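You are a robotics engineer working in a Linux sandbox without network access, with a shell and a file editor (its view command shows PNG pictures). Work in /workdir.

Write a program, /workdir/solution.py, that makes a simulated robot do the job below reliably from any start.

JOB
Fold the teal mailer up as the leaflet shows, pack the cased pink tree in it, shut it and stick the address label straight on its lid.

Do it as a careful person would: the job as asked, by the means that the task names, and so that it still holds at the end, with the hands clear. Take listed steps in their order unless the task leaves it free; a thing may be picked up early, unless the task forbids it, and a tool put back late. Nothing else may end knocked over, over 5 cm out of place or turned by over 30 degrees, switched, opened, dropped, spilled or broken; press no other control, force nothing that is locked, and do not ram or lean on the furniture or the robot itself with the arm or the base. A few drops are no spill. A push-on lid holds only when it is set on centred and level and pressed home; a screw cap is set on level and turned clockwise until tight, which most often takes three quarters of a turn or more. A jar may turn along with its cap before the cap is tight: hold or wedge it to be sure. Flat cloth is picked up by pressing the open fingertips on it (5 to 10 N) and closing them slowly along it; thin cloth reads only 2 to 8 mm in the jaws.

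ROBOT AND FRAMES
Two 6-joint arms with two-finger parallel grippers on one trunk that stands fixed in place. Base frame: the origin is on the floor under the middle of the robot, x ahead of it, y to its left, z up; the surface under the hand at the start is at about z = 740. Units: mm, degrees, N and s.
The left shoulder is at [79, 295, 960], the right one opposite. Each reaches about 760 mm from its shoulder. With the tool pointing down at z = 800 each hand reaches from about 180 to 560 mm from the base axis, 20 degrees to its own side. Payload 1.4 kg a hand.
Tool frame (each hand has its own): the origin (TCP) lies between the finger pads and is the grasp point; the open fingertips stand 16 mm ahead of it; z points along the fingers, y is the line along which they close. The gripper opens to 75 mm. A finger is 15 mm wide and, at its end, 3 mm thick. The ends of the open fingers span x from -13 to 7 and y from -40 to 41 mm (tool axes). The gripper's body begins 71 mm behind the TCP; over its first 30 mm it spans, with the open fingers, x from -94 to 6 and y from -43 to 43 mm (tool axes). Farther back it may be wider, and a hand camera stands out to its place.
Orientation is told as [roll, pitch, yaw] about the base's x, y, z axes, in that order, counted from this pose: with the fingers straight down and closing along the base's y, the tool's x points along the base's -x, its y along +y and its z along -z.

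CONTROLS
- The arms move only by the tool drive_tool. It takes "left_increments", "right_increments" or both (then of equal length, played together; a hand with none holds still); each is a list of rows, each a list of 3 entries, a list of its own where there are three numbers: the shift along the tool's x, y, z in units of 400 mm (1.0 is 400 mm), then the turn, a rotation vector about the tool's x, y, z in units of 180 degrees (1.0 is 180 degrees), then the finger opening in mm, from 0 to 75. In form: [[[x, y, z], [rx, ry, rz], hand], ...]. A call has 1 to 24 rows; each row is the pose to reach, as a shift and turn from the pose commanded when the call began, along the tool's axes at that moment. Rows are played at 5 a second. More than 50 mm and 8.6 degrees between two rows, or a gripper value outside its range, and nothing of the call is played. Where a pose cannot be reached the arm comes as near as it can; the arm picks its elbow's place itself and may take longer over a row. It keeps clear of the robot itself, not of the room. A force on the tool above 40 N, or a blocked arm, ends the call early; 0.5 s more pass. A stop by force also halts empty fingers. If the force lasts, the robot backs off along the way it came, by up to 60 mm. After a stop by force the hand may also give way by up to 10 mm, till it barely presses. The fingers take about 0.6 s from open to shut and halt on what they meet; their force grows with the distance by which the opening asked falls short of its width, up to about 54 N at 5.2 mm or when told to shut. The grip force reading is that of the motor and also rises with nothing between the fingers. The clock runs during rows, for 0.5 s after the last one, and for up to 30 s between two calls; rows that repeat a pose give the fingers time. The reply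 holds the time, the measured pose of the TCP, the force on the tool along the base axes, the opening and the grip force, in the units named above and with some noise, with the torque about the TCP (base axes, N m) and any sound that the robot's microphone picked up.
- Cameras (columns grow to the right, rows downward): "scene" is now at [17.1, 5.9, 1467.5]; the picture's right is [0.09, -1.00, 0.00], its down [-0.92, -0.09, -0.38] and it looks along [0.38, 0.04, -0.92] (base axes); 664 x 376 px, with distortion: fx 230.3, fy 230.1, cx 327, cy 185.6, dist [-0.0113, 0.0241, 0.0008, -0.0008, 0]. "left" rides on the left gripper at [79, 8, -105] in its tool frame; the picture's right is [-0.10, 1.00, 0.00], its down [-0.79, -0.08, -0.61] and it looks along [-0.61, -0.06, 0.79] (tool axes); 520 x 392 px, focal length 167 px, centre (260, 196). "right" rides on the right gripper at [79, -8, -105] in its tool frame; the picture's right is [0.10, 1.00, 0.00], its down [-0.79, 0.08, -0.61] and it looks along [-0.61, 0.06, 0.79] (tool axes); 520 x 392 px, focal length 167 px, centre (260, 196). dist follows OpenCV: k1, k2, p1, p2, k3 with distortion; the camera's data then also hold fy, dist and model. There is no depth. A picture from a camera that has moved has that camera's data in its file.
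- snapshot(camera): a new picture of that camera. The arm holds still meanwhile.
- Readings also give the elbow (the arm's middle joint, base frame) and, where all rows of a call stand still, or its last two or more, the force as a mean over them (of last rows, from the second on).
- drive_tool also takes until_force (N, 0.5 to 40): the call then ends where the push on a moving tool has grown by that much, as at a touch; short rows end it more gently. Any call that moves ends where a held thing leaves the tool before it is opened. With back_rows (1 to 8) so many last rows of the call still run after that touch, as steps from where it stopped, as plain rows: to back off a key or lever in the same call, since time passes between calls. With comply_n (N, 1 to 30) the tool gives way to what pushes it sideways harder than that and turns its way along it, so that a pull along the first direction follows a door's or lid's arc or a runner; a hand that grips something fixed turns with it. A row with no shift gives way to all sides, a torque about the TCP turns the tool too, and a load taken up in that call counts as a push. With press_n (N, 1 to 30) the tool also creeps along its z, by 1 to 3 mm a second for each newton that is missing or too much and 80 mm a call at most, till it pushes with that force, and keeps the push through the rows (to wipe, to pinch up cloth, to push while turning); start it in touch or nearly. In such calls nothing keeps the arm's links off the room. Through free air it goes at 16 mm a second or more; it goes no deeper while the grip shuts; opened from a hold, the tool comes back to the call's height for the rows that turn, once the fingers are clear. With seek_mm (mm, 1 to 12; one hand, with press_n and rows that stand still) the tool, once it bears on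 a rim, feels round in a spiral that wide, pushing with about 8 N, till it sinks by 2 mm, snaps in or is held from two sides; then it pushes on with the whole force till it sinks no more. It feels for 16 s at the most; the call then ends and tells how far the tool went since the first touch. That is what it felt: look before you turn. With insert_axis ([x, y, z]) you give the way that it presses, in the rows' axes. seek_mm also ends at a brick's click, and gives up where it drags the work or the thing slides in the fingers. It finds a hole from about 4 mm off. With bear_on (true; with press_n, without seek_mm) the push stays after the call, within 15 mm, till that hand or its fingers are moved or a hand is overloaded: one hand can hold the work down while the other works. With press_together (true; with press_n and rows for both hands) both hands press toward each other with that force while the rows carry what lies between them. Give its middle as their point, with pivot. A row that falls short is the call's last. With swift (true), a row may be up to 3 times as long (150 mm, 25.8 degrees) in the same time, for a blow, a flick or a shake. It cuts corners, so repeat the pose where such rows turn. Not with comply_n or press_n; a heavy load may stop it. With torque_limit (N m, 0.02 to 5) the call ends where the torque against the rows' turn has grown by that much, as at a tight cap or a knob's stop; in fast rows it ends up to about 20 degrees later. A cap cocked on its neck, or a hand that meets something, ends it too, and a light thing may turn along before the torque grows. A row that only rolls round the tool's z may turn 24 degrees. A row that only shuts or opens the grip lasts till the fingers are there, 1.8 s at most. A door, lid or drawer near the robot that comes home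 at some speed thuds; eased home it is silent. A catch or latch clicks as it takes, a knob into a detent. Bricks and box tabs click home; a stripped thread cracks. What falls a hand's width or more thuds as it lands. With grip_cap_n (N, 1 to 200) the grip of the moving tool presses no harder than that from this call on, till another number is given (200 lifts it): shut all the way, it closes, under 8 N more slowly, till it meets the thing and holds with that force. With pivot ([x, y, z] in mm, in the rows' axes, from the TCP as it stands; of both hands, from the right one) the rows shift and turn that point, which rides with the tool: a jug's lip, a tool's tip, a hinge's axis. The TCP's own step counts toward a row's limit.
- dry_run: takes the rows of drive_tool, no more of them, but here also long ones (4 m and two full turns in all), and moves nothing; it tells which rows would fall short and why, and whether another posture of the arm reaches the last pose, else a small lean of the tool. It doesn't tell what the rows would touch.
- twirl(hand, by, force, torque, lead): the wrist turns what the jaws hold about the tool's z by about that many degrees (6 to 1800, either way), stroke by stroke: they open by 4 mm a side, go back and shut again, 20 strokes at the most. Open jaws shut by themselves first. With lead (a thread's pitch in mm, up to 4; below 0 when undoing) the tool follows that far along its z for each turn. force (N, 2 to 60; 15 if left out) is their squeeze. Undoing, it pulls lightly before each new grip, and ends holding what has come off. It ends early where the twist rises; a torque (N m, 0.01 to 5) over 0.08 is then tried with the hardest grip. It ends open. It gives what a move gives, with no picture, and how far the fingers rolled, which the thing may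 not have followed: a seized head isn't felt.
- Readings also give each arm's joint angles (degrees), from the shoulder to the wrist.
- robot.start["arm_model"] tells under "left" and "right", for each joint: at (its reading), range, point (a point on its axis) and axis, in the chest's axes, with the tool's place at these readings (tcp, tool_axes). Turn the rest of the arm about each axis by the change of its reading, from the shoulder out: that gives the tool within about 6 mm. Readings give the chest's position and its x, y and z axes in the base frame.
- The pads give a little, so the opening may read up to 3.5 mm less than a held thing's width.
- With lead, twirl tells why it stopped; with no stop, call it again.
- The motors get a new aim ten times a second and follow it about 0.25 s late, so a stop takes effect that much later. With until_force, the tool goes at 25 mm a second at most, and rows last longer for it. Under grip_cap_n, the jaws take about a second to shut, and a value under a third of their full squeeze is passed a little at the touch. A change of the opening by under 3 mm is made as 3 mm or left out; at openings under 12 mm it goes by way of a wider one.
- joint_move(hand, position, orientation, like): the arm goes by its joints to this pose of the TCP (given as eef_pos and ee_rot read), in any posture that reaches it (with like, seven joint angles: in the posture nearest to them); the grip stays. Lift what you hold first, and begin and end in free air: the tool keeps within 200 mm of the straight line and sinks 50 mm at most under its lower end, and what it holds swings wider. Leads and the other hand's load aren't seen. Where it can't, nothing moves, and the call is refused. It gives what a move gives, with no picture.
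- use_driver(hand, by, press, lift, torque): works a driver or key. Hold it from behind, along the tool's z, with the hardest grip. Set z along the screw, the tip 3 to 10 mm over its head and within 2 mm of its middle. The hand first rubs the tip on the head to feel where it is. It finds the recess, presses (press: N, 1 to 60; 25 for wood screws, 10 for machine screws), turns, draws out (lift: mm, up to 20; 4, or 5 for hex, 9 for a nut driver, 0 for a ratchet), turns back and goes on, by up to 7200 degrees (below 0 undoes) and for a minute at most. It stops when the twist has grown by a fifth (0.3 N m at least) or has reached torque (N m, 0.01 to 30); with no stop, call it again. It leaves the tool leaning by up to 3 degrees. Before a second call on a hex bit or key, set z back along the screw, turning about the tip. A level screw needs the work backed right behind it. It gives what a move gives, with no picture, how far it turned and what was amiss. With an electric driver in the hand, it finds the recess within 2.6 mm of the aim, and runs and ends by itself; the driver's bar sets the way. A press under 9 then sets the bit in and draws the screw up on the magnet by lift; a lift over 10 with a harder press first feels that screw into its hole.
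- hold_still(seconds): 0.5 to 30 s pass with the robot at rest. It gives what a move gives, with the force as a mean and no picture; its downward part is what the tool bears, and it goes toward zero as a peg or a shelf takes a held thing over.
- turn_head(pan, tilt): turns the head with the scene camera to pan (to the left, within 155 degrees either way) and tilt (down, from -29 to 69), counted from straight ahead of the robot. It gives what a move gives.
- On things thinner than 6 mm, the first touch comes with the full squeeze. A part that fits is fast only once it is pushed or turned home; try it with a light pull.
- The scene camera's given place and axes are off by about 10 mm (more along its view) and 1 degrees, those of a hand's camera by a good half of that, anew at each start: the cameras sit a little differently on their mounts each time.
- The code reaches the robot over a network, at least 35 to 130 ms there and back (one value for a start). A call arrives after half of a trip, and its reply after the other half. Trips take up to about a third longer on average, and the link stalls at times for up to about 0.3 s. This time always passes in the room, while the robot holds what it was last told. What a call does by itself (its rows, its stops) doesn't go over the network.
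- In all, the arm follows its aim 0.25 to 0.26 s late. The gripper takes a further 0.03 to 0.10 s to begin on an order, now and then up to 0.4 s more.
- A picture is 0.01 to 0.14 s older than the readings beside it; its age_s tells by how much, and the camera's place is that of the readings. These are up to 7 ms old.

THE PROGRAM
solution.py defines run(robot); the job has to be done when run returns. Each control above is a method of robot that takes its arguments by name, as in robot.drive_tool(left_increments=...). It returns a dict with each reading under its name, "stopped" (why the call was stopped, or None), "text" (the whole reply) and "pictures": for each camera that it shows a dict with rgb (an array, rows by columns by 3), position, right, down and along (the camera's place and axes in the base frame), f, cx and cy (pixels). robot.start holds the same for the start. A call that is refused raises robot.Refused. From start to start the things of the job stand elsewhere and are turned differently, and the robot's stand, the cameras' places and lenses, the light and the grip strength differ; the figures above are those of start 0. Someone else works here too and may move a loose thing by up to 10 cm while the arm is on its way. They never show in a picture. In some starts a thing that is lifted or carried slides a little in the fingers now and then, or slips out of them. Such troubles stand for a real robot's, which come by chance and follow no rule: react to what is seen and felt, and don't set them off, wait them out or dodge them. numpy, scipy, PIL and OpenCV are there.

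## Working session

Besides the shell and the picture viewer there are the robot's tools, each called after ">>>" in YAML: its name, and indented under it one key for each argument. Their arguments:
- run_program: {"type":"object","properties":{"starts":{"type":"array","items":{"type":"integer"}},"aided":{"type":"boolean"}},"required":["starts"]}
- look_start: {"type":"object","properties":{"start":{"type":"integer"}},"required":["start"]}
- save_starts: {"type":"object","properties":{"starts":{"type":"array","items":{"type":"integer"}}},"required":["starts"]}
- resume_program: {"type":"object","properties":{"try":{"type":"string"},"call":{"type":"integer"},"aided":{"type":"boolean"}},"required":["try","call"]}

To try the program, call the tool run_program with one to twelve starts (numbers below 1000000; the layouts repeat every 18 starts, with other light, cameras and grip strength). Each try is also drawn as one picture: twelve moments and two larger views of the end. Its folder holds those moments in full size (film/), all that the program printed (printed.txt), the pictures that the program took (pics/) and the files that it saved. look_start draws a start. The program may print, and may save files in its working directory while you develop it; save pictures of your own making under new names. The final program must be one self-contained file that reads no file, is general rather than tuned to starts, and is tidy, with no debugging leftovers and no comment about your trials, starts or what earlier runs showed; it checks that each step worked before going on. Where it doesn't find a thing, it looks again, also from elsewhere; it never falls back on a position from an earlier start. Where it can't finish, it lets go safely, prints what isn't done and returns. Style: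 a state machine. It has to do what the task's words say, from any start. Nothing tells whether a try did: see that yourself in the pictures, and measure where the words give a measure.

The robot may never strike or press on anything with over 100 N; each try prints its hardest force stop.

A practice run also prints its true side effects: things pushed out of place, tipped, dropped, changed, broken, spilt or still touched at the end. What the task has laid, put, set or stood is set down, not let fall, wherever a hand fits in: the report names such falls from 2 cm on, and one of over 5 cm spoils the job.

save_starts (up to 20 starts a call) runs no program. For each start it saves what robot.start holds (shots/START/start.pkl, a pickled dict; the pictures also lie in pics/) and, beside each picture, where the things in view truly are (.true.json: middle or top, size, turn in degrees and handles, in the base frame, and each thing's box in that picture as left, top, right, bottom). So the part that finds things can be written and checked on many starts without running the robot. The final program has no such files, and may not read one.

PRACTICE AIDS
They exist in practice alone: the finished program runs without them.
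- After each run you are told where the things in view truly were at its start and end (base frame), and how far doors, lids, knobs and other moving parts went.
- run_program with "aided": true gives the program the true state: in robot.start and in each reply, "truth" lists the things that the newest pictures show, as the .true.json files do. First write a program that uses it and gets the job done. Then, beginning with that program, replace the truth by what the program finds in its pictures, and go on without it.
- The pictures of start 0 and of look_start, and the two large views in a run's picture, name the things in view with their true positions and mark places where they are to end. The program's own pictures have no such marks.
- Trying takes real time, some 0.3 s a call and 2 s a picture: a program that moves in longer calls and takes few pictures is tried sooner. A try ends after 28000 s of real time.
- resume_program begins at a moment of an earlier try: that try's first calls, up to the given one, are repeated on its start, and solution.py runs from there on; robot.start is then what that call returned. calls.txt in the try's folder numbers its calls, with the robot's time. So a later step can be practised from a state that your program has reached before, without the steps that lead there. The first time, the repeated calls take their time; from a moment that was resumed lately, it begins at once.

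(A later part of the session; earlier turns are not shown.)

```bash
cd /workdir; ls runs/119_start204 | head -100; wc -l src/*.py; cat runs/119_start204/printed.txt | tail -40
```

```text
calls.txt
ck0.pkl
ck114.pkl
ck16.pkl
ck180.pkl
ck218.pkl
ck235.pkl
ck273.pkl
ck311.pkl
ck343.pkl
ck371.pkl
ck41.pkl
ck418.pkl
ck448.pkl
ck490.pkl
ck559.pkl
ck57.pkl
ck617.pkl
ck668.pkl
ck705.pkl
ck707.pkl
ck710.pkl
ck713.pkl
ck716.pkl
ck719.pkl
ck722.pkl
ck725.pkl
ck728.pkl
ck731.pkl
ck734.pkl
ck737.pkl
ck740.pkl
ck86.pkl
film
film.png
fit017.jpg
fit017.pkl
fit019.jpg
fit019.pkl
fit021.jpg
fit021.pkl
fit023.jpg
fit023.pkl
fit025.jpg
fit025.pkl
fit028.jpg
fit028.pkl
fit030.jpg
fit030.pkl
fit032.jpg
fit032.pkl
fit034.jpg
fit034.pkl
fit036.jpg
fit036.pkl
fit040.jpg
fit040.pkl
fit057.jpg
fit057.pkl
fit060.jpg
fit060.pkl
fit082.jpg
fit082.pkl
fit086.jpg
fit086.pkl
fit089.jpg
fit089.pkl
fit110.jpg
fit110.pkl
fit114.jpg
fit114.pkl
fit117.jpg
fit117.pkl
fit123.jpg
fit123.pkl
fit128.jpg
fit128.pkl
fit130.jpg
fit130.pkl
fit132.jpg
fit132.pkl
fit134.jpg
fit134.pkl
fit141.jpg
fit141.pkl
fit144.jpg
fit144.pkl
fit150.jpg
fit150.pkl
fit174.jpg
fit174.pkl
fit180.jpg
fit180.pkl
fit182.jpg
fit182.pkl
fit189.jpg
fit189.pkl
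fit212.jpg
fit212.pkl
fit218.jpg
   237 src/a_geom.py
   102 src/b_mailer.py
   312 src/c_sight.py
   100 src/d_belief.py
   193 src/dd_room.py
   354 src/e_body.py
   227 src/f_plan.py
   308 src/g_paths.py
   356 src/h_hands.py
   133 src/i_case.py
   211 src/j_mover.py
   103 src/k_label.py
   332 src/l_job.py
  2968 total
bend the tuck flap: there is no place where the hands can do it
   fit 716 scene left right 0.03 11
   fit 716 scene left right 0.02 10
716-716 [20] bend the tuck flap: TROUBLE |  | est 150 -80 138 2s 471M
bend the tuck flap: there is no place where the hands can do it
   fit 719 scene left right 0.01 4
   fit 719 scene left right 0.02 10
719-719 [20] bend the tuck flap: TROUBLE |  | est 150 -80 138 2s 471M
bend the tuck flap: there is no place where the hands can do it
   fit 722 scene left right 0.02 9
   fit 722 scene left right 0.02 9
722-722 [20] bend the tuck flap: TROUBLE |  | est 150 -80 138 2s 471M
bend the tuck flap: there is no place where the hands can do it
   fit 725 scene left right 0.02 7
   fit 725 scene left right 0.02 7
725-725 [20] bend the tuck flap: TROUBLE |  | est 150 -80 138 2s 471M
bend the tuck flap: there is no place where the hands can do it
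   fit 728 scene left right 0.02 9
   fit 728 scene left right 0.02 9
728-728 [20] bend the tuck flap: TROUBLE |  | est 150 -80 138 2s 471M
bend the tuck flap: there is no place where the hands can do it
   fit 731 scene left right 0.02 7
   fit 731 scene left right 0.02 8
731-731 [20] bend the tuck flap: TROUBLE |  | est 150 -80 138 2s 471M
bend the tuck flap: there is no place where the hands can do it
   fit 734 scene left right 0.08 27
   fit 734 scene left right 0.08 26
734-734 [20] bend the tuck flap: TROUBLE |  | est 150 -80 138 3s 471M
bend the tuck flap: there is no place where the hands can do it
   fit 737 scene left right 0.08 29
   fit 737 scene left right 0.08 28
737-737 [20] bend the tuck flap: TROUBLE |  | est 150 -80 138 2s 471M
bend the tuck flap: there is no place where the hands can do it
   fit 740 scene left right 0.07 32
   fit 740 scene left right 0.06 31
740-740 [20] bend the tuck flap: TROUBLE |  | est 150 -80 138 2s 471M
bend the tuck flap: there is no place where the hands can do it
   fit 743 scene left right 0.07 25
   fit 743 scene left right 0.08 27
Not done: bend the tuck flap; bend the left wing; bend the right wing; line the mailer up; shut the lid; take the label; lay the label on the lid; press the label down
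```

```bash
cd /workdir; cat src/i_case.py
```

```text
from j_mover import *

# ---------------------------------------------------------------------------
# Fetching things, and moving the tree's case
# ---------------------------------------------------------------------------

CASE_BALLS = np.c_[grid((-35, -12, 12, 35), (-10, 10), (18, 24)), np.full(16, 18)]
WORK_CENTRE, HANDY = np.array([380, 50]), np.array([450, 280])


class CaseHandler(Mover):
    def see(self, name, camera):
        view = self.snapshot(camera)
        return FINDERS[name](view, self.camera(camera, view))

    def see_case(self, hand, believed):
        """The case's pose, from a hand that is over it, or None."""
        view = self.snapshot(hand)
        near = spot(believed) + grid(*2 * [np.arange(-100, 101, 5)], np.arange(-30, 31, 6))
        return TREE_NEARBY.find(Tints(view), self.camera(hand, view), near, (5, 5, 6))

    def seek(self, name):
        """Find a thing with the scene camera, or else from above with the hands; tells if it was found.
        What is seen where something else stands counts only if nothing better is found."""
        def apart(pose):
            with self.room.without(name):
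                return -np.inf if pose is None else self.room.obstacles(apply(pose, (0, 0, 20)))

        pose = FINDERS[name](*self.overview())
        for hand, s in SIDE.items():
            for x, y in ((520, 300), (480, 120), (380, 400)):
                if apart(pose) < 5:
                    with suppress(Trouble):
                        self.travel(hand, posed((x, s * y, 930), pitch=-25), 75)
                        pose = max(pose, self.see(name, hand), key=apart)
            self.park(hand)
        setattr(self.room, name, pose)
        return pose is not None

    def errand(self, name, make, count=None):
        """The best plan to fetch a thing along the path that `make` gives for its pose, or None.
        What stays behind of it is in the way again after `count` stages."""
        box, folds, daring = self.belief.box, self.belief.folds, 3 * len(self.mishaps)
        path = make(folds, inv(box) @ getattr(self.room, name))
        options = [Option(hand, 'left', path.part(slice(None)), folds) for hand in SIDE]
        for option in options if count else ():
            leaving = Plan(self, option.hand, 'left', path.part(slice(count, None)), box, NOBODY)
            option.path.slack[:, leaving.slacks < -2 - daring] = -99
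        with self.room.without(name, daring):
            return self.cast(options, box, -2)

    def deliveries(self, name, make, count, folds):
        """Options for the end of an errand, by those ways on which its first `count` stages can be done."""
        box, options = self.belief.box, []
        with self.room.without(name, 3 * len(self.mishaps)) as pose:
            path = make(folds, inv(box) @ pose)
            for hand in SIDE:
                taking, leaving = path.part(slice(count)), path.part(slice(count, None))
                leaving.slack[:, Plan(self, hand, 'left', taking, box, NOBODY).slacks < -1] = -99
                options.append(Option(hand, 'left', leaving, folds))
        return options

    def case_plan(self, target):
        return self.errand('tree', lambda folds, origin: case_path(folds, origin, inv(self.belief.box) @ target))

    def remoteness(self, places):
        """How far the case at these poses is from where the work is done."""
        return norm(carry(places, outline(54, 30, 20, 5))[..., :2] - WORK_CENTRE).min(-1)

    def lay_bys(self):
        """Free places for the case that are easy to get at, those farthest from the work first."""
        places = on_table(*grid(np.arange(self.room.edge + 45, 660, 15), np.arange(100, 420, 15), np.arange(0, 180, 15)).T)
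        rim = carry(places, np.vstack([outline(54, 30, 20, 5), outline(22, 48, 20, 3)]))
        card = card_distance(self.belief.box @ folded(self.belief.folds), rim).min(0)
        with self.room.without('tree'):
            free = np.minimum(self.room.obstacles(rim), card - 10).min(1)
            overhead = self.room.obstacles(apply(places, (0, 0, 190)))
        order = np.argsort(-np.minimum(self.remoteness(places), 380) - np.minimum(free, 40))
        order = order[(free[order] > 12) & (overhead[order] > 100) & (rim[order, :, 0].min(1) > self.room.edge + 12)]
        holds = places[order, None] @ posed((0, 0, 25), *choices((0, 180), (-30, 0, 30)), at=PAD)
        return places[order[joint_margin(self.belief.joints('left', holds)).max(1) > 8]]

    def set_aside(self, places):
        """Move the case to one of the first of these places, if a hand can."""
        for place in places[:200:5]:
            if self.case_plan(place):
                self.move_case(place)
                self.review()
                return

    def move_case(self, target):
        """Pick the case up where it is seen to lie, and set it down at a pose."""
        for _ in range(4):
            plan, believed = self.case_plan(target), self.room.tree
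            if plan is None:
                raise Trouble('no hand can move the case')
            hand, arm = plan.hand, self.arms[plan.hand]
            self.park(OTHER[hand])
            self.travel(hand, plan.poses[0], 75)
            self.settle(hand, within=3)
            seen = self.see_case(hand, believed)
            if seen is not None and norm(spot(inv(believed) @ seen)) < 20:
                self.room.tree = seen
                break
            self.shunned.append(plan.local[1])
            if not self.seek('tree'):
                raise Trouble('the case is gone')
        else:
            raise Trouble('the case is not where it was')
        grasp, put = self.room.tree @ inv(believed) @ plan.poses[1], plan.poses[2]
        self.go(hand, [grasp @ shift(0, 0, -45), grasp], pace=12, rest=1)
        self.grip(hand, 0, rest=6, grip_cap_n=18)
        if not 35 < arm.opening < 66:
            raise Trouble('the fingers have missed the case')
        self.room.tree, arm.held = None, np.c_[carry(inv(put) @ target, CASE_BALLS[:, :3]), CASE_BALLS[:, 3]]
        try:
            self.go(hand, shift(0, 0, 20) @ grasp, pace=10)
            self.set_down(hand, put)
        except Trouble:
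            if arm.opening > 35:
                self.set_down(hand, grasp)
            raise
        finally:
            arm.held = arm.held[:0]
        self.room.tree = target

    def set_down(self, hand, pose):
        self.travel(hand, shift(0, 0, 20) @ pose)
        self.settle(hand, shift(0, 0, 8) @ pose)
        self.go(hand, pose, force=pressing(2), pace=5, rest=1)
        self.go(hand, self.tool(hand))
        self.grip(hand, 63, rest=3, grip_cap_n=200)
        self.go(hand, shift(0, 0, 75) @ pose)
```

```bash
cd /workdir; sed -n '665,706p' runs/119_start204/calls.txt | cut -c1-260; grep -n "pack" runs/119_start204/log.txt | head; ls runs/119_start204/ | grep -E "fit(6[6-9]|70)"; ls runs/119_start204/film; ls runs/119_start204/pics | tail -70 | head -40
```

```text
665 1224.6 s drive_tool
666 1224.6 s snapshot
667 1224.8 s snapshot
668 1224.9 s snapshot
669 1225.5 s snapshot
670 1225.7 s snapshot
671 1237.1 s drive_tool
672 1237.2 s snapshot
673 1238.4 s drive_tool
674 1240.3 s drive_tool
675 1241.3 s drive_tool
676 1243.1 s drive_tool
677 1245.7 s drive_tool
678 1246.7 s drive_tool
679 1247.7 s drive_tool
680 1248.7 s drive_tool
681 1249.7 s drive_tool
682 1250.5 s drive_tool
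683 1251.9 s drive_tool
684 1253.1 s drive_tool
685 1257.2 s drive_tool
686 1257.3 s snapshot
687 1257.4 s snapshot
688 1257.5 s snapshot
689 1261.9 s drive_tool
690 1263.5 s drive_tool
691 1263.6 s snapshot
692 1266.7 s drive_tool
693 1269.7 s drive_tool
694 1270.8 s drive_tool
695 1276.0 s drive_tool
696 1280.4 s drive_tool
697 1281.3 s drive_tool
698 1282.5 s drive_tool
699 1283.3 s drive_tool
700 1285.1 s drive_tool
701 1286.8 s drive_tool
702 1290.1 s drive_tool
703 1290.2 s snapshot
704 1290.3 s snapshot
705 1290.4 s snapshot
706 1296.8 s snapshot
765:692 l [285.3 206.0 30.8] err [0.2 -0.9 1.4] rot [-0 -0 -0] F [14 -7 -0] gap 75>75.0 0N move_case<pack
766:693 l [285.8 205.2 31.6] err [0.8 -1.7 2.2] rot [-0 -0 -0] F [14 -7 -0] gap 0>59.4 15N move_case<pack
767:694 l [283.3 207.2 43.3] err [-1.8 0.3 -6.1] rot [-0 1 0] F [-5 3 2] gap 0>59.4 15N move_case<pack
775:## 701 pack the tree TROUBLE
779:## 707 pack the tree True
fit660.jpg
fit660.pkl
fit668.jpg
fit668.pkl
fit672.jpg
fit672.pkl
fit688.jpg
fit688.pkl
fit705.jpg
fit705.pkl
00_0s.png
01_89s.png
02_227s.png
03_428s.png
04_631s.png
05_838s.png
06_1203s.png
07_1257s.png
08_1301s.png
09_1340s.png
10_1377s.png
11_1410s.png
757_left.json
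757_left.png
758_right.json
758_right.png
759_scene.json
759_scene.png
760_left.json
760_left.png
761_right.json
761_right.png
762_scene.json
762_scene.png
763_left.json
763_left.png
764_right.json
764_right.png
765_scene.json
765_scene.png
766_left.json
766_left.png
767_right.json
767_right.png
768_scene.json
768_scene.png
769_left.json
769_left.png
770_right.json
770_right.png
771_scene.json
771_scene.png
772_left.json
772_left.png
773_right.json
773_right.png
774_scene.json
774_scene.png
775_left.json
775_left.png
776_right.json
776_right.png
```

```bash
cd /workdir; cat src/l_job.py
```

```text
from collections import Counter
from functools import partial
from k_label import *

# ---------------------------------------------------------------------------
# The state machine
# ---------------------------------------------------------------------------

SHUT = {'lid': 90.5, 'back': 90.5, 'tuck': 89, 'left wing': 89, 'right wing': 89}


def on_side(side, angles):
    """Crease angles that are written for the left side, by their names on this one."""
    return {PANELS[SAME_SIDE[side][INDEX[name]]].name: angle for name, angle in angles.items()}


class State:
    """A state's work tells whether it has succeeded; then the next state follows. Otherwise the machine stays,
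    or goes back to do the states named in `redo` once more, until the state's tries are used up. It also goes
    back to a fold that the state `needs`, if that has come undone."""

    def __init__(self, name, work, tries=12, redo=(), needs=(), optional=False):
        self.name, self.work, self.tries = name, work, tries
        self.redo, self.needs, self.optional = redo, needs, optional


class Fold(State):
    """A hand acts along a path until the first crease of those that it leaves bent has come far enough (a second
    figure is for the sum of the first two). Firm creases stay as they are from then on. With `loose`, the act itself
    tightens a hold that moves a wall."""

    def __init__(self, name, makers, act, leaves, enough, side=None, holds=(), firm=False, loose=False, **more):
        super().__init__(name, self.fold, **more)
        self.makers, self.act, self.leaves, self.enough = makers, act, leaves, np.ravel(enough)
        self.sides, self.holds, self.firm, self.loose = [side] if side else list(SIDE), holds, firm, loose

    def outcome(self, side=None):
        return on_side(side or self.sides[0], self.leaves)

    def reached(self, folds):
        return all(np.cumsum([folds[INDEX[name]] for name in self.outcome()])[:len(self.enough)] >= self.enough)

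    def options(self, folds):
        paths = [(side, make(folds[SAME_SIDE[side]])) for side in self.sides for make in self.makers]
        return [Option(side, side, path, folds, self.holds) for side, path in paths if path]

    def fold(self, job):
        belief = job.belief
        if self.reached(belief.folds) and self.name not in job.redo:
            return True
        job.redo.discard(self.name)
        plan = job.arrange(lambda: self.options(belief.folds), job.outlook())
        hoped = self.outcome(plan.side)
        before = {name: belief.fold(name) for name in hoped}
        bends = plan.path.folds.max(0)[SAME_SIDE[plan.side]]
        sprung = {name: max(before[name], rest_angle(bends[INDEX[name]])) for name in hoped}
        if not self.firm:
            crease = PANELS[SAME_SIDE[plan.side][plan.path.crease]].name
            hoped[crease] = min(hoped[crease], sprung[crease])
        job.doubts = [before, {name: (before[name] + hoped[name]) / 2 for name in hoped}, sprung, hoped]
        if plan.holder:
            job.hold(plan.holder, self.loose and not belief.locked[plan.holder.path.crease])
        with job.trying(plan):
            felt = self.act(job, plan)
        for name, angle in (sprung if felt is False else hoped).items():
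            belief.expect_fold(name, angle, 1 if felt else 6)
        belief.expect_box(job.drift(plan.holder) @ belief.box if plan.holder else None, 2, 1.2)
        guesses = [] if felt else job.doubts[:3] + job.doubts[3:] * (felt is False)
        seen = job.look(plan.hand, guesses=guesses).good
        if plan.holder:
            with suppress(Trouble):
                job.park(plan.hand)
            job.leave(plan.holder)
        if self.firm and felt is None and not seen:
            job.review(guesses)
        if self.firm and felt is not False and self.reached(belief.folds):
            guesses = []
            for name, angle in hoped.items():
                belief.lock_fold(name, angle)
        job.review(guesses)
        job.doubts = []
        return self.reached(belief.folds)


class EarFold(Fold):
    def reached(self, folds):
        """An ear that is out keeps its side flat, so behind a raised side it is in, whether it is seen or not."""
        outer, top = (folds[INDEX[f'{self.sides[0]} {name}']] for name in ('outer', 'top'))
        return super().reached(folds) or outer > 15 and top > 20


class Job(Labeller):
    def __init__(self, robot):
        super().__init__(robot)
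        self.index, self.failures, self.doubts, self.redo = 0, Counter(), [], set()

    def run(self):
        while self.index < len(STATES):
            state = STATES[self.index]
            undone = [i for i, fold in enumerate(STATES)
                      if fold.name in state.needs and not fold.reached(self.belief.folds)]
            try:
                worked = not undone and state.work(self)
            except Trouble as trouble:
                print(f'{state.name}: {trouble}')
                worked = False
                self.recover()
            if not worked:
                self.failures[state.name] += 1
                self.mishaps.append(spot(self.belief.box))
            spent = self.failures[state.name] >= state.tries
            if worked or spent and state.optional:
                self.index, self.shunned, self.mishaps = self.index + 1, [], []
            elif spent:
                print('Not done:', '; '.join(state.name for state in STATES[self.index:]))
                return
            elif undone:
                self.index = undone[0]
            elif state.redo:
                self.index, self.redo = [state.name for state in STATES].index(state.redo[0]), set(state.redo)
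        print('The mailer is folded, packed, shut and labelled.')

    def recover(self):
        """Let go, first with the hand that presses less, and see how things stand."""
        for hand in sorted(SIDE, key=lambda hand: -self.arms[hand].force[2]):
            self.back_off(hand)
            with suppress(Trouble):
                self.park(hand)
        self.belief.expect_box(None, 6, 4)
        with suppress(Trouble):
            self.review(self.doubts)
        self.doubts = []

    def outlook(self):
        """The options of the next few folds, for the creases as they will then stand."""
        folds = self.belief.folds
        for i, state in enumerate(STATES[self.index:self.index + 6]):
            if isinstance(state, Fold) and not state.reached(folds):
                if i:
                    yield state.options(folds)
                folds = creased(folds, **state.outcome())

    def mount_cameras(self):
        """Find where the hands' cameras sit."""
        for hand, s in SIDE.items():
            arm, best = self.arms[hand], 0
            for y, pitch in ((250, -45), (150, -25), (330, -10)):
                if best < 0.8:
                    self.travel(hand, posed((420, s * y, 1020), pitch=pitch))
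                    shots = []
                    for gap in (0, 40, 75):
                        self.grip(hand, gap)
                        shots.append((self.snapshot(hand), arm.opening))
                    mount, share = fit_mount(arm.given_mount, shots)
                    if share > best:
                        arm.mount, best = mount, share
            self.park(hand)
            if best < 0.5:
                return False
        return True

    def survey(self):
        """Find the mailer, and look at it from many sides, which shows how the arms truly stand."""
        view, camera = self.overview()
        self.room = Room(view, camera)
        self.belief.expect_box(find_mailer(view, camera, self.belief.folds, self.both_arms()), 8, 4)
        if not self.look(views={'scene': view}).good:
            return False
        middle = apply(self.belief.box, (30, 0, 0))
        for hand, s in SIDE.items():
            for x, y, z, yaw, pitch, roll in ((20, 60, 150, -20, -10, 0), (-20, 60, 110, -80, -15, 20),
                                              (0, 30, 100, -80, -15, -25), (20, 40, 90, 30, -10, -20),
                                              (30, 0, 80, -20, -30, 25), (-40, 90, 90, -120, 0, 0)):
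                poses = posed(middle + (x, s * y, z) + grid((0, 50, 100), (0, s * 70), (0, 40)), s * yaw, pitch, s * roll)
                q = self.belief.joints(hand, poses)
                fine = (joint_margin(q) > 5) & (self.clearance(hand, q, 75).min(-1) > 15)
                if fine.any():
                    self.travel(hand, poses[fine.argmax()], 75)
                    self.look(hand)
            self.park(hand)
        self.review()
        self.room = Room(*self.overview())
        for name in FINDERS:
            if getattr(self.room, name) is None:
                self.seek(name)
        return self.room.tree is not None and self.room.feeder is not None

    def clear_table(self):
        """Set the case aside, if that makes room for the work."""
        if self.room.tree is None and not self.seek('tree'):
            return False
        places = self.lay_bys()
        self.set_aside(places[self.remoteness(places) > self.remoteness(self.room.tree) + 50])
        return True

    def seat_side(self, side):
        """A side that has closed without a click is pressed home."""
        outer = INDEX[f'{side} outer']
        if not self.clicked and not self.belief.locked[outer]:
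            plan = self.arrange(lambda: [Option(hand, side, side_press(self.folds(side)), self.belief.folds)
                                         for hand in SIDE])
            with self.trying(plan):
                self.press_home(plan)
            self.belief.expect_box(None, 2, 1)
            self.review()
        if self.clicked:
            for name, angle in on_side(side, CLOSED_SIDE).items():
                self.belief.lock_fold(name, angle)
        self.clicked = False
        return self.belief.locked[outer]

    def packed(self):
        view, camera = self.overview()
        near = spot(self.belief.box @ PACKED) + grid(*2 * [np.arange(-24, 25, 8)], (-10, 0, 10, 170, 180, 190))
        return TREE_IN_MAILER.find(Tints(view), camera, near) is not None

    def pack(self):
        """A case that will not go in from where it lies is first brought to a handier place."""
        if not self.packed():
            if not self.seek('tree'):
                return False
            if len(self.mishaps) % 2:
                places = self.lay_bys()
                self.set_aside(places[np.argsort(norm(places[:, :2, 3] - HANDY))])
            path = partial(case_path, target=PACKED)
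            self.arrange(lambda: self.deliveries('tree', path, 2, self.belief.folds), self.outlook())
            self.move_case(self.belief.box @ PACKED)
            self.belief.expect_box(None, 2, 1)
            self.review()
        self.room.tree = None
        return self.packed()

    def line_up(self):
        """Once it is shut the mailer cannot be steered, so it has to lie well for the label too."""
        def jobs():
            shut = creased(self.belief.folds, **SHUT)
            return STATES[self.index + 1].options(self.belief.folds), self.deliveries('feeder', label_path, 5, shut)

        def fine():
            return all(self.cast(options, self.belief.box, -0.5) for options in jobs())

        if not fine():
            first, second = jobs()
            self.bring(self.best_spot(first, [second]))
        return fine()

    def label_on_lid(self):
        """The pose of the label on the lid, in the mailer's frame, or None."""
        view, camera = self.overview()
        near = spot(self.belief.box @ STUCK) + grid(*2 * [np.arange(-32, 33, 8)], np.arange(-20, 21, 10))
        found = LABEL_ON_LID.find(Tints(view), camera, near)
        return None if found is None else shift(0, 0, WALL) @ inv(self.belief.box) @ found

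    def fetch_label(self):
        if self.holds_label() or self.label_on_lid() is not None:
            return True
        seen = self.see_label() if self.room.feeder is not None else None
        if seen is None:
            self.seek('feeder')
            return False
        self.room.feeder = seen
        plan = self.errand('feeder', label_path, 5)
        if plan is None:
            self.park_both()
            plan = self.errand('feeder', label_path, 5)
        if plan is None:
            raise Trouble('no hand can bring the label')
        with self.trying(plan):
            self.take_label(plan)
        return self.holds_label()

    def stick_label(self):
        if self.holds_label():
            self.lay_label(self.carrier)
        return self.label_on_lid() is not None

    def smooth(self):
        folds, label = self.belief.folds, self.label_on_lid()
        if label is None:
            return False
        plan = self.cast([Option(hand, 'left', dab_path(folds, label), folds) for hand in SIDE], self.belief.box, -2)
        if plan is None:
            raise Trouble('no hand can press on the label')
        with self.trying(plan):
            self.dab(plan)
        self.review()
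        return self.label_on_lid() is not None


def back_rolls(last):
    """A maker for rolls of the back wall up to an angle, while that is a gain."""
    return lambda folds: back_roll(folds, last) if rest_angle(last) > folds[INDEX['back']] + 12 else None


ANY_HOLD = [partial(fingertip_hold, gap=gap) for gap in (64, 44, 0)] + [front_hold]
CLOSED_SIDE = {'left outer': 89.6, 'left top': 80, 'left inner': 100, 'left front ear': 89.5, 'left back ear': 89.5,
               'front': 89, 'back': 85.5}
WALLS = ('back', 'front')
EARS = {side: [f'fold in the {side} {wall} ear' for wall in WALLS] for side in SIDE}
STATES = [
    State('find where the cameras sit', Job.mount_cameras, tries=2),
    State('survey the table', Job.survey),
    State('make room', Job.clear_table, tries=3, optional=True),
    *[Fold(f'lift the {side} edge', [side_pinch], Job.pinch, {'left inner': 24}, 14, side) for side in SIDE],
    Fold('crease the front wall', [front_pinch], Job.pinch, {'front': 40}, 31, holds=ANY_HOLD),
    Fold('raise the front wall', [partial(front_roll, last=last) for last in (148, 138)], Job.roll, {'front': 86}, 66,
         needs=['crease the front wall']),
    Fold('crease the back wall', [back_pinch], Job.pinch, {'back': 12}, 8, holds=ANY_HOLD),
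    Fold('raise the back wall', [back_rolls(last) for last in (138, 126, 114)], partial(Job.roll, stiffness=3.4),
         {'back': 74, 'lid': 3, 'left wing': 5}, 52, holds=ANY_HOLD, needs=['crease the back wall']),
    *[EarFold(name, [partial(ear_poke, wall=wall)], partial(Job.poke, stiffness=1.7), {f'left {wall} ear': 79}, 66,
              side, ANY_HOLD) for side in SIDE for name, wall in zip(EARS[side], WALLS)],
    *[state for side in SIDE for state in (
        Fold(f'crease the top of the {side} side', [top_roll], Job.roll_top,
             {'left top': 52, 'left inner': 20, 'left outer': 24}, (20, 54), side, [front_hold], needs=EARS[side]),
        Fold(f'close the {side} side', [side_close], Job.close_side, CLOSED_SIDE, 78, side, [side_hold], firm=True,
             loose=True, needs=EARS[side]),
        State(f'press the {side} side home', partial(Job.seat_side, side=side), redo=[f'close the {side} side']))],
    State('pack the tree', Job.pack),
    Fold('bend the tuck flap', [tuck_poke], partial(Job.poke, stiffness=3.5), {'tuck': 66}, 56, holds=[wing_hold]),
    *[Fold(f'bend the {side} wing', [wing_poke], partial(Job.poke, stiffness=3), {'left wing': 89}, 76, side,
           [tuck_hold], firm=True) for side in SIDE],
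    State('line the mailer up', Job.line_up, tries=3, optional=True),
    Fold('shut the lid', [lid_close], Job.close_lid, SHUT, 82, firm=True,
         redo=['bend the left wing', 'bend the right wing']),
    State('take the label', Job.fetch_label),
    State('lay the label on the lid', Job.stick_label, tries=4, redo=['take the label']),
    State('press the label down', Job.smooth)]


def run(robot):
    Job(robot).run()
```

```bash
cd /workdir; cat src/e_body.py
```

```text
from contextlib import suppress
from copy import deepcopy
from functools import partial
from operator import attrgetter
from scipy.sparse import csgraph, csr_array
from scipy.spatial.distance import cdist
from dd_room import *

# ---------------------------------------------------------------------------
# Moving the arms to true poses, and looking
# ---------------------------------------------------------------------------

RAISED = np.array([-20, -5, 90, 75, 90, 0.0])   # joint angles of an arm that is high over the table


class Trouble(Exception):
    """A step has not gone as it should."""


class Slip(Trouble):
    """What a hand held has left it."""


class Stroke:
    """Poses for a tool to pass, with its opening and the force that its point `at` exerts at each."""

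    def __init__(self, poses, gap=None, force=(0, 0, 0), at=None):
        self.poses, self.at = np.reshape(poses, (-1, 4, 4)), at
        self.gaps = None if gap is None else np.broadcast_to(gap, len(self.poses))
        self.forces = np.broadcast_to(force, (len(self.poses), 3))

    def end(self):
        return Stroke(self.poses[-1], None if self.gaps is None else self.gaps[-1], self.forces[-1], self.at)


class Arm:
    def __init__(self, hand, start):
        self.hand, self.gap, self.held, self.contact = hand, 75.0, np.zeros((0, 4)), TIP
        self.read(start)
        self.adopt()
        self.given_mount = inv(self.measured) @ View(start['pictures'][hand]).given
        self.mount = self.given_mount

    def read(self, reply):
        R = Rotation.from_euler('xyz', reply[f'{self.hand}_ee_rot'], degrees=True)
        self.measured = shift(reply[f'{self.hand}_eef_pos']) @ spin(R.as_rotvec(degrees=True)) @ DOWN
        self.q = inverse(self.hand, self.measured)
        self.opening = reply[f'{self.hand}_finger_gap']

    def adopt(self):
        """Take the measured pose as the commanded one."""
        self.command, self.goal, self.force, self.lead = self.measured, self.q, np.zeros(3), np.zeros(6)

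    @property
    def load(self):
        """Torques of the motors beyond the arm's weight."""
        return STIFFNESS * np.radians(inverse(self.hand, self.command) - self.q)

    def lead_rows(self, goals):
        """How far each joint's command has to be ahead of it, against friction."""
        leads = []
        for step in np.diff(np.vstack([self.goal, goals]), axis=0):
            moving = abs(step) > 0.02
            self.lead = np.where(moving, np.clip(self.lead + 2 * step, -FRICTION, FRICTION), self.lead)
            leads.append(self.lead)
        return np.array(leads)


def loaded(hand, q, contact, force):
    """The joint commands with which a point of the tool exerts a force while the arm stands at q."""
    torques = (levers(hand, q, apply(forward(hand, q), contact)) @ force[..., None])[..., 0]
    return q + torques * (FLEX + np.degrees(1 / STIFFNESS))


def joined(ball_sets):
    return tuple(np.concatenate(part) for part in zip(*ball_sets))


def ball_distance(points, centres, radii):
    flat = points.reshape(-1, 3)
    parts = np.array_split(flat, 1 + len(flat) * len(radii) // 10 ** 6)
    return np.concatenate([(cdist(part, centres) - radii).min(1) for part in parts]).reshape(points.shape[:-1])


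def row_count(A, B, pace, turn):
    return int(np.ceil(max(norm(B[:3, 3] - A[:3, 3]) / pace, norm(rotvec(inv(A) @ B)) / turn, 1e-6)))


class Body:
    """The robot together with what is believed about it and the mailer."""

    def __init__(self, robot):
        self.robot, self.belief, self.room = robot, Belief(), None
        self.arms = {hand: Arm(hand, robot.start) for hand in SIDE}
        self.random, self.clicked = np.random.default_rng(0), False
        self.shunned, self.mishaps = [], []   # poses of a hand and spots of the mailer with which the present job failed

    def call(self, control, **arguments):
        try:
            reply = getattr(self.robot, control)(**arguments)
        except self.robot.Refused as refusal:
            raise Trouble(f'{control} was refused: {refusal}')
        if 'time_s' in reply:
            for arm in self.arms.values():
                arm.read(reply)
        self.clicked |= any(line.startswith('heard') and 'click' in line for line in reply['text'].splitlines())
        return reply

    def tool(self, hand):
        arm = self.arms[hand]
        return self.belief.tool(hand, arm.q, arm.load)

    def aim(self, hand):
        return self.belief.tool(hand, self.arms[hand].goal)

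    def balls_at(self, hand, q, gap, load=0):
        """Balls that cover an arm and what it holds."""
        (centres, radii), held = self.belief.balls(hand, q, gap, load), self.arms[hand].held
        return np.concatenate([centres, carry(self.belief.tool(hand, q, load), held[:, :3])], -2), np.r_[radii, held[:, 3]]

    def balls(self, hand):
        arm = self.arms[hand]
        return self.balls_at(hand, arm.q, max(arm.opening, 0), arm.load)

    def wait(self, seconds):
        for part in np.diff(np.linspace(0, seconds, int(np.ceil(seconds / 30)) + 1)):
            self.call('hold_still', seconds=float(part))

    def play(self, tracks, rest=0, **options):
        """Play rows of (joint goals, openings, forces) for one hand or both; returns the replies' text."""
        commands, gaps = {}, {}
        for hand, (goals, openings, forces) in tracks.items():
            arm = self.arms[hand]
            q = loaded(hand, goals, arm.contact, forces) + arm.lead_rows(goals)
            commands[hand] = np.concatenate([[arm.command], forward(hand, np.clip(q, Q_MIN + 1, Q_MAX - 1))])
            gaps[hand] = np.clip(openings, 0, 75)
            arm.goal, arm.gap, arm.force = goals[-1], gaps[hand][-1], forces[-1]
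        rows = []
        for i in range(len(goals)):
            count = max(row_count(C[i], C[i + 1], 48, 8.4) for C in commands.values())
            rows += [{hand: (blend(C[i], C[i + 1], (k + 1) / count), gaps[hand][i]) for hand, C in commands.items()}
                     for k in range(count)]
        rows += rest * rows[-1:]
        text = ''
        for first in range(0, len(rows), 24):
            chunk = rows[first:first + 24]
            for hand in tracks:
                steps = inv(self.arms[hand].command) @ np.array([row[hand][0] for row in chunk])
                options[f'{hand}_increments'] = [
                    [(step[:3, 3] / 400).tolist(), (rotvec(step) / 180).tolist(), float(row[hand][1])]
                    for step, row in zip(steps, chunk)]
            reply = self.call('drive_tool', **options)
            text += reply['text']
            if reply['stopped'] or 'out of reach' in reply['text']:
                for hand in tracks:
                    self.arms[hand].adopt()
                reason = reply['stopped'] or 'out of reach'
                raise (Slip if 'left the tool' in reason else Trouble)(f'a move ended early: {reason}')
            for hand in tracks:
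                self.arms[hand].command = chunk[-1][hand][0]
        return text

    def move(self, strokes, sliding=False, **options):
        """Move the tools along straight lines through the poses of their strokes. Where card is meant to be
        sliding in the fingers, a stop for that is passed over."""
        for _ in range(4 * sliding):
            with suppress(Slip):
                return self.trace(strokes, **options)
            strokes = {hand: stroke.end() for hand, stroke in strokes.items()}
        return self.trace(strokes, **options)

    def trace(self, strokes, pace=20, turn=5, rest=0, **options):
        keys = {}
        for hand, stroke in strokes.items():
            arm = self.arms[hand]
            arm.contact = arm.contact if stroke.at is None else stroke.at
            gaps = np.full(len(stroke.poses), arm.gap) if stroke.gaps is None else stroke.gaps
            keys[hand] = (np.concatenate([[self.aim(hand)], stroke.poses]), np.r_[arm.gap, gaps],
                          np.vstack([arm.force, stroke.forces]))
        parts = {hand: [] for hand in keys}
        for i in range(len(stroke.poses)):
            count = max(max(row_count(poses[i], poses[i + 1], pace, turn), int(norm(forces[i + 1] - forces[i]) / 5))
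                        for poses, _, forces in keys.values())
            t = np.arange(1, count + 1) / count
            for hand, (poses, gaps, forces) in keys.items():
                goals = self.belief.joints(hand, blend(poses[i], poses[i + 1], t))
                if joint_margin(goals).min() < -6:
                    raise Trouble(f'the {hand} hand cannot follow its path')
                parts[hand].append((goals, gaps[i] + t * (gaps[i + 1] - gaps[i]),
                                    forces[i] + t[:, None] * (forces[i + 1] - forces[i])))
        return self.play({hand: [np.concatenate(p) for p in zip(*parts[hand])] for hand in parts}, rest, **options)

    def go(self, hand, poses, gap=None, force=(0, 0, 0), at=None, **options):
        return self.move({hand: Stroke(poses, gap, force, at)}, **options)

    def can_take(self, hand, pose, force):
        """Tells if the command for a pose and a force stays within the joints' range and off the trunk."""
        command = loaded(hand, self.belief.joints(hand, pose), TIP, force)
        return joint_margin(command) > 1.5 and (off_trunk(arm_balls(hand, command, 0)[0]) - RADII).min() > BERTH - 4

    def grip(self, hand, gap, rest=3, **options):
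        arm = self.arms[hand]
        return self.play({hand: (arm.goal[None], np.array([gap]), arm.force[None])}, rest, **options)

    def settle(self, hand, pose=None, within=0.8):
        """In free air, trim the command until the fingertips are where they should be."""
        arm = self.arms[hand]
        if pose is not None:
            self.go(hand, pose, rest=1)
        for _ in range(4):
            if norm(apply(arm.measured, TIP) - apply(forward(hand, arm.goal), TIP)) < within:
                return
            miss = arm.goal - arm.q
            arm.lead = np.clip(arm.lead + miss + 0.5 * FRICTION * np.sign(miss) * (abs(miss) > 0.08), -1.2, 1.2)
            self.grip(hand, arm.gap, rest=1)

    def distances(self, centres, others):
        """Distances of points from the things on the table, the table, the trunk and the other arm's balls."""
        table = centres[..., 2] - TABLE
        things = self.room.obstacles(centres) if self.room else table
        return things, table, off_trunk(centres) - BERTH / 2, ball_distance(centres, *others) - 10

    def clearance(self, hand, q, gap):
        """Distances of an arm at the readings q from the mailer, and those other distances."""
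        centres, radii = self.balls_at(hand, q, gap)
        card = card_distance(self.belief.box @ folded(self.belief.folds), centres).min(0)
        return (np.stack([card, *self.distances(centres, self.balls(OTHER[hand]))], -2) - radii).min(-1)

    def free_way(self, hand, start, end, gap):
        """Joint angles that lead through free air from one posture to another, by a road map whose roads are
        checked as they are needed. Near its ends the way may be about as tight as they are."""
        ends = np.array([start, end])
        tight, tools = np.minimum(self.clearance(hand, ends, gap), 25), self.belief.tool(hand, ends)
        marks = np.array([TIP, WRIST_CENTRE])

        def lack(q):
            if not len(q):
                return np.zeros(0)
            away = norm(carry(self.belief.tool(hand, q), marks)[:, None] - carry(tools, marks)).mean(-1)
            needed = np.minimum((tight + away[..., None] / 8).min(1) - 3, 22)
            return np.maximum((needed - self.clearance(hand, q, gap)).max(1), -joint_margin(q))

        def road(a, b):
            return np.linspace(a, b, int(abs(b - a).max() / 1.5) + 2)[1:]

        if lack(road(start, end)).max() <= 0:
            return road(start, end)
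        height, lean = grid((15, 40, 90, 150), (0, 0.5, 1)).T[..., None]
        above = shift(0, 0, (1 - lean) * height) @ tools @ shift(0, 0, -lean * height)
        share = np.array([0.15, 0.3, 0.6, 1])[:, None, None]
        nodes = np.vstack([ends, *self.belief.joints(hand, above), *(ends + share * (RAISED - ends)),
                           *(ends + share * (RAISED - ends) * (0, 1, 1, 1, 0, 0))])
        for allowed in (0, 0, 0, 3, 6, 12):
            nodes = nodes[(lack(nodes) <= allowed) | (np.arange(len(nodes)) < 2)]
            nodes = nodes[np.r_[:min(len(nodes), 40), max(len(nodes) - 40, 40):len(nodes)]]
            lengths, checked = cdist(*2 * [nodes * (1, 1, 1, 0.6, 0.6, 0.4)]) ** 1.2 + 8, set()
            first, second = np.triu_indices(len(nodes), 1)
            for t in (0.5, 0.25, 0.75):
                free = lack(nodes[first] + t * (nodes[second] - nodes[first])) <= allowed
                lengths[first[~free], second[~free]] = lengths[second[~free], first[~free]] = 0
                first, second = first[free], second[free]
            for _ in range(100):
                before, chain = csgraph.dijkstra(lengths, indices=1, return_predecessors=True)[1], [0]
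                while chain[-1] not in (1, -9999):
                    chain.append(before[chain[-1]])
                if chain[-1] != 1:
                    break
                for a, b in zip(chain, chain[1:]):
                    if (a, b) not in checked and lack(road(nodes[a], nodes[b])).max() > allowed:
                        lengths[a, b] = lengths[b, a] = 0
                        break
                    checked.add((a, b))
                else:
                    return np.vstack([road(nodes[a], nodes[b]) for a, b in zip(chain, chain[1:])])
            seeds = ends[self.random.integers(2, size=80)]
            seeds += self.random.random((80, 1)) ** 2 * (nodes[self.random.integers(len(nodes), size=80)] - seeds)
            steps = self.random.normal((0, -0.4, -0.4, 0, 0, 0), 1, seeds.shape) * self.random.uniform(2, 15, (80, 1))
            nodes = np.vstack([nodes, seeds + steps])
        raise Trouble(f'no free way for the {hand} hand')

    def travel(self, hand, pose, gap=None):
        """Take a hand through free air to a pose, slowly where it passes near things."""
        arm = self.arms[hand]
        gap = arm.gap if gap is None else gap
        start, end = arm.goal, self.belief.joints(hand, pose)
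        if joint_margin(end) < 0:
            raise Trouble(f'the {hand} hand cannot reach its place')
        if gap < arm.gap - 3:
            self.grip(hand, gap, rest=2)
        q = self.free_way(hand, start, end, arm.opening if len(arm.held) else arm.gap)
        tools = forward(hand, np.vstack([start, q]))
        haste = np.clip(self.clearance(hand, q, arm.gap)[:, :2].min(1) / 45, 0.3, 1)
        effort = np.cumsum(np.maximum(norm(np.diff(tools[:, :3, 3], axis=0)) / 36,
                                      norm(rotvec(inv(tools[:-1]) @ tools[1:])) / 8) / haste)
        marks = np.linspace(0, effort[-1], int(effort[-1]) + 2)[1:]
        q = vec(*[np.interp(marks, np.r_[0, effort], column) for column in np.vstack([start, q]).T])
        self.play({hand: (q, np.full(len(q), arm.gap), np.zeros((len(q), 3)))}, rest=1)
        if gap != arm.gap:
            self.grip(hand, gap, rest=2)

    def snapshot(self, camera):
        return View(self.call('snapshot', camera=camera)['pictures'][camera])

    def camera(self, name, view, x=None):
        """The true pose of the camera that took a picture just now."""
        if name == 'scene':
            return self.belief.scene(view.given, x)
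        arm = self.arms[name]
        return self.belief.tool(name, inverse(name, view.given @ inv(arm.given_mount)), arm.load, x) @ arm.mount

    def both_arms(self):
        return joined(map(self.balls, SIDE))

    def sight(self, name, view):
        riding = np.concatenate([np.full(len(self.balls(hand)[1]), hand == name) for hand in SIDE])
        return view, partial(self.camera, name, view), np.repeat((0.3, 0.03) if name == 'scene' else (0.7, 0.15), 3), riding

    def look(self, *cameras, guesses=(), views=None):
        """Learn from the pictures of these cameras if the mailer fits them. Each guess (crease angles by name)
        is tried too. A poor fit is tried again with more doubt. A panel that is not seen is sought, if a guess
        names it or all cameras are looking."""
        views = views or {name: self.snapshot(name) for name in cameras}
        sights, balls, belief = [self.sight(*item) for item in views.items()], self.both_arms(), self.belief
        belief.doubt()

        def attempt(guess, doubt=0, first=None, handicap=8):
            trial = deepcopy(belief)
            trial.doubt(doubt)
            trial.x = trial.x if first is None else first.copy()
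            for crease, angle in guess.items():
                trial.expect_fold(crease, angle, 7)
            for _ in range(3):
                fit = trial.fit(sights, balls)
                moved, trial.x = abs(fit.x - trial.x).max(), fit.x
                if moved < 3:
                    break
            fit.merit -= handicap
            return fit

        by_merit = attrgetter('merit')
        best = max([attempt({}, handicap=0), *map(attempt, guesses)], key=by_merit)
        for doubt in (6, 15, 40):
            if best.share < 0.72:
                best = max(best, attempt({}, doubt, handicap=20), key=by_merit)
        named = np.array([len(views) > 2 or any(panel.name in guess for guess in guesses) for panel in PANELS])
        sought = belief.locked | (abs(belief.folds) < 2) | ~named
        while best.share > 0.35 and sought.sum() < len(PANELS) and (suspects := best.suspects(~sought)):
            sought[suspects[0]] = True
            angle = best.scan(suspects[0])
            if abs(angle - best.folds[suspects[0]]) > 5:
                best = max(best, attempt({PANELS[suspects[0]].name: angle}, 2, best.x, 14), key=by_merit)
        if best.good:
            belief.x, belief.P = best.x, best.P
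        return best
```

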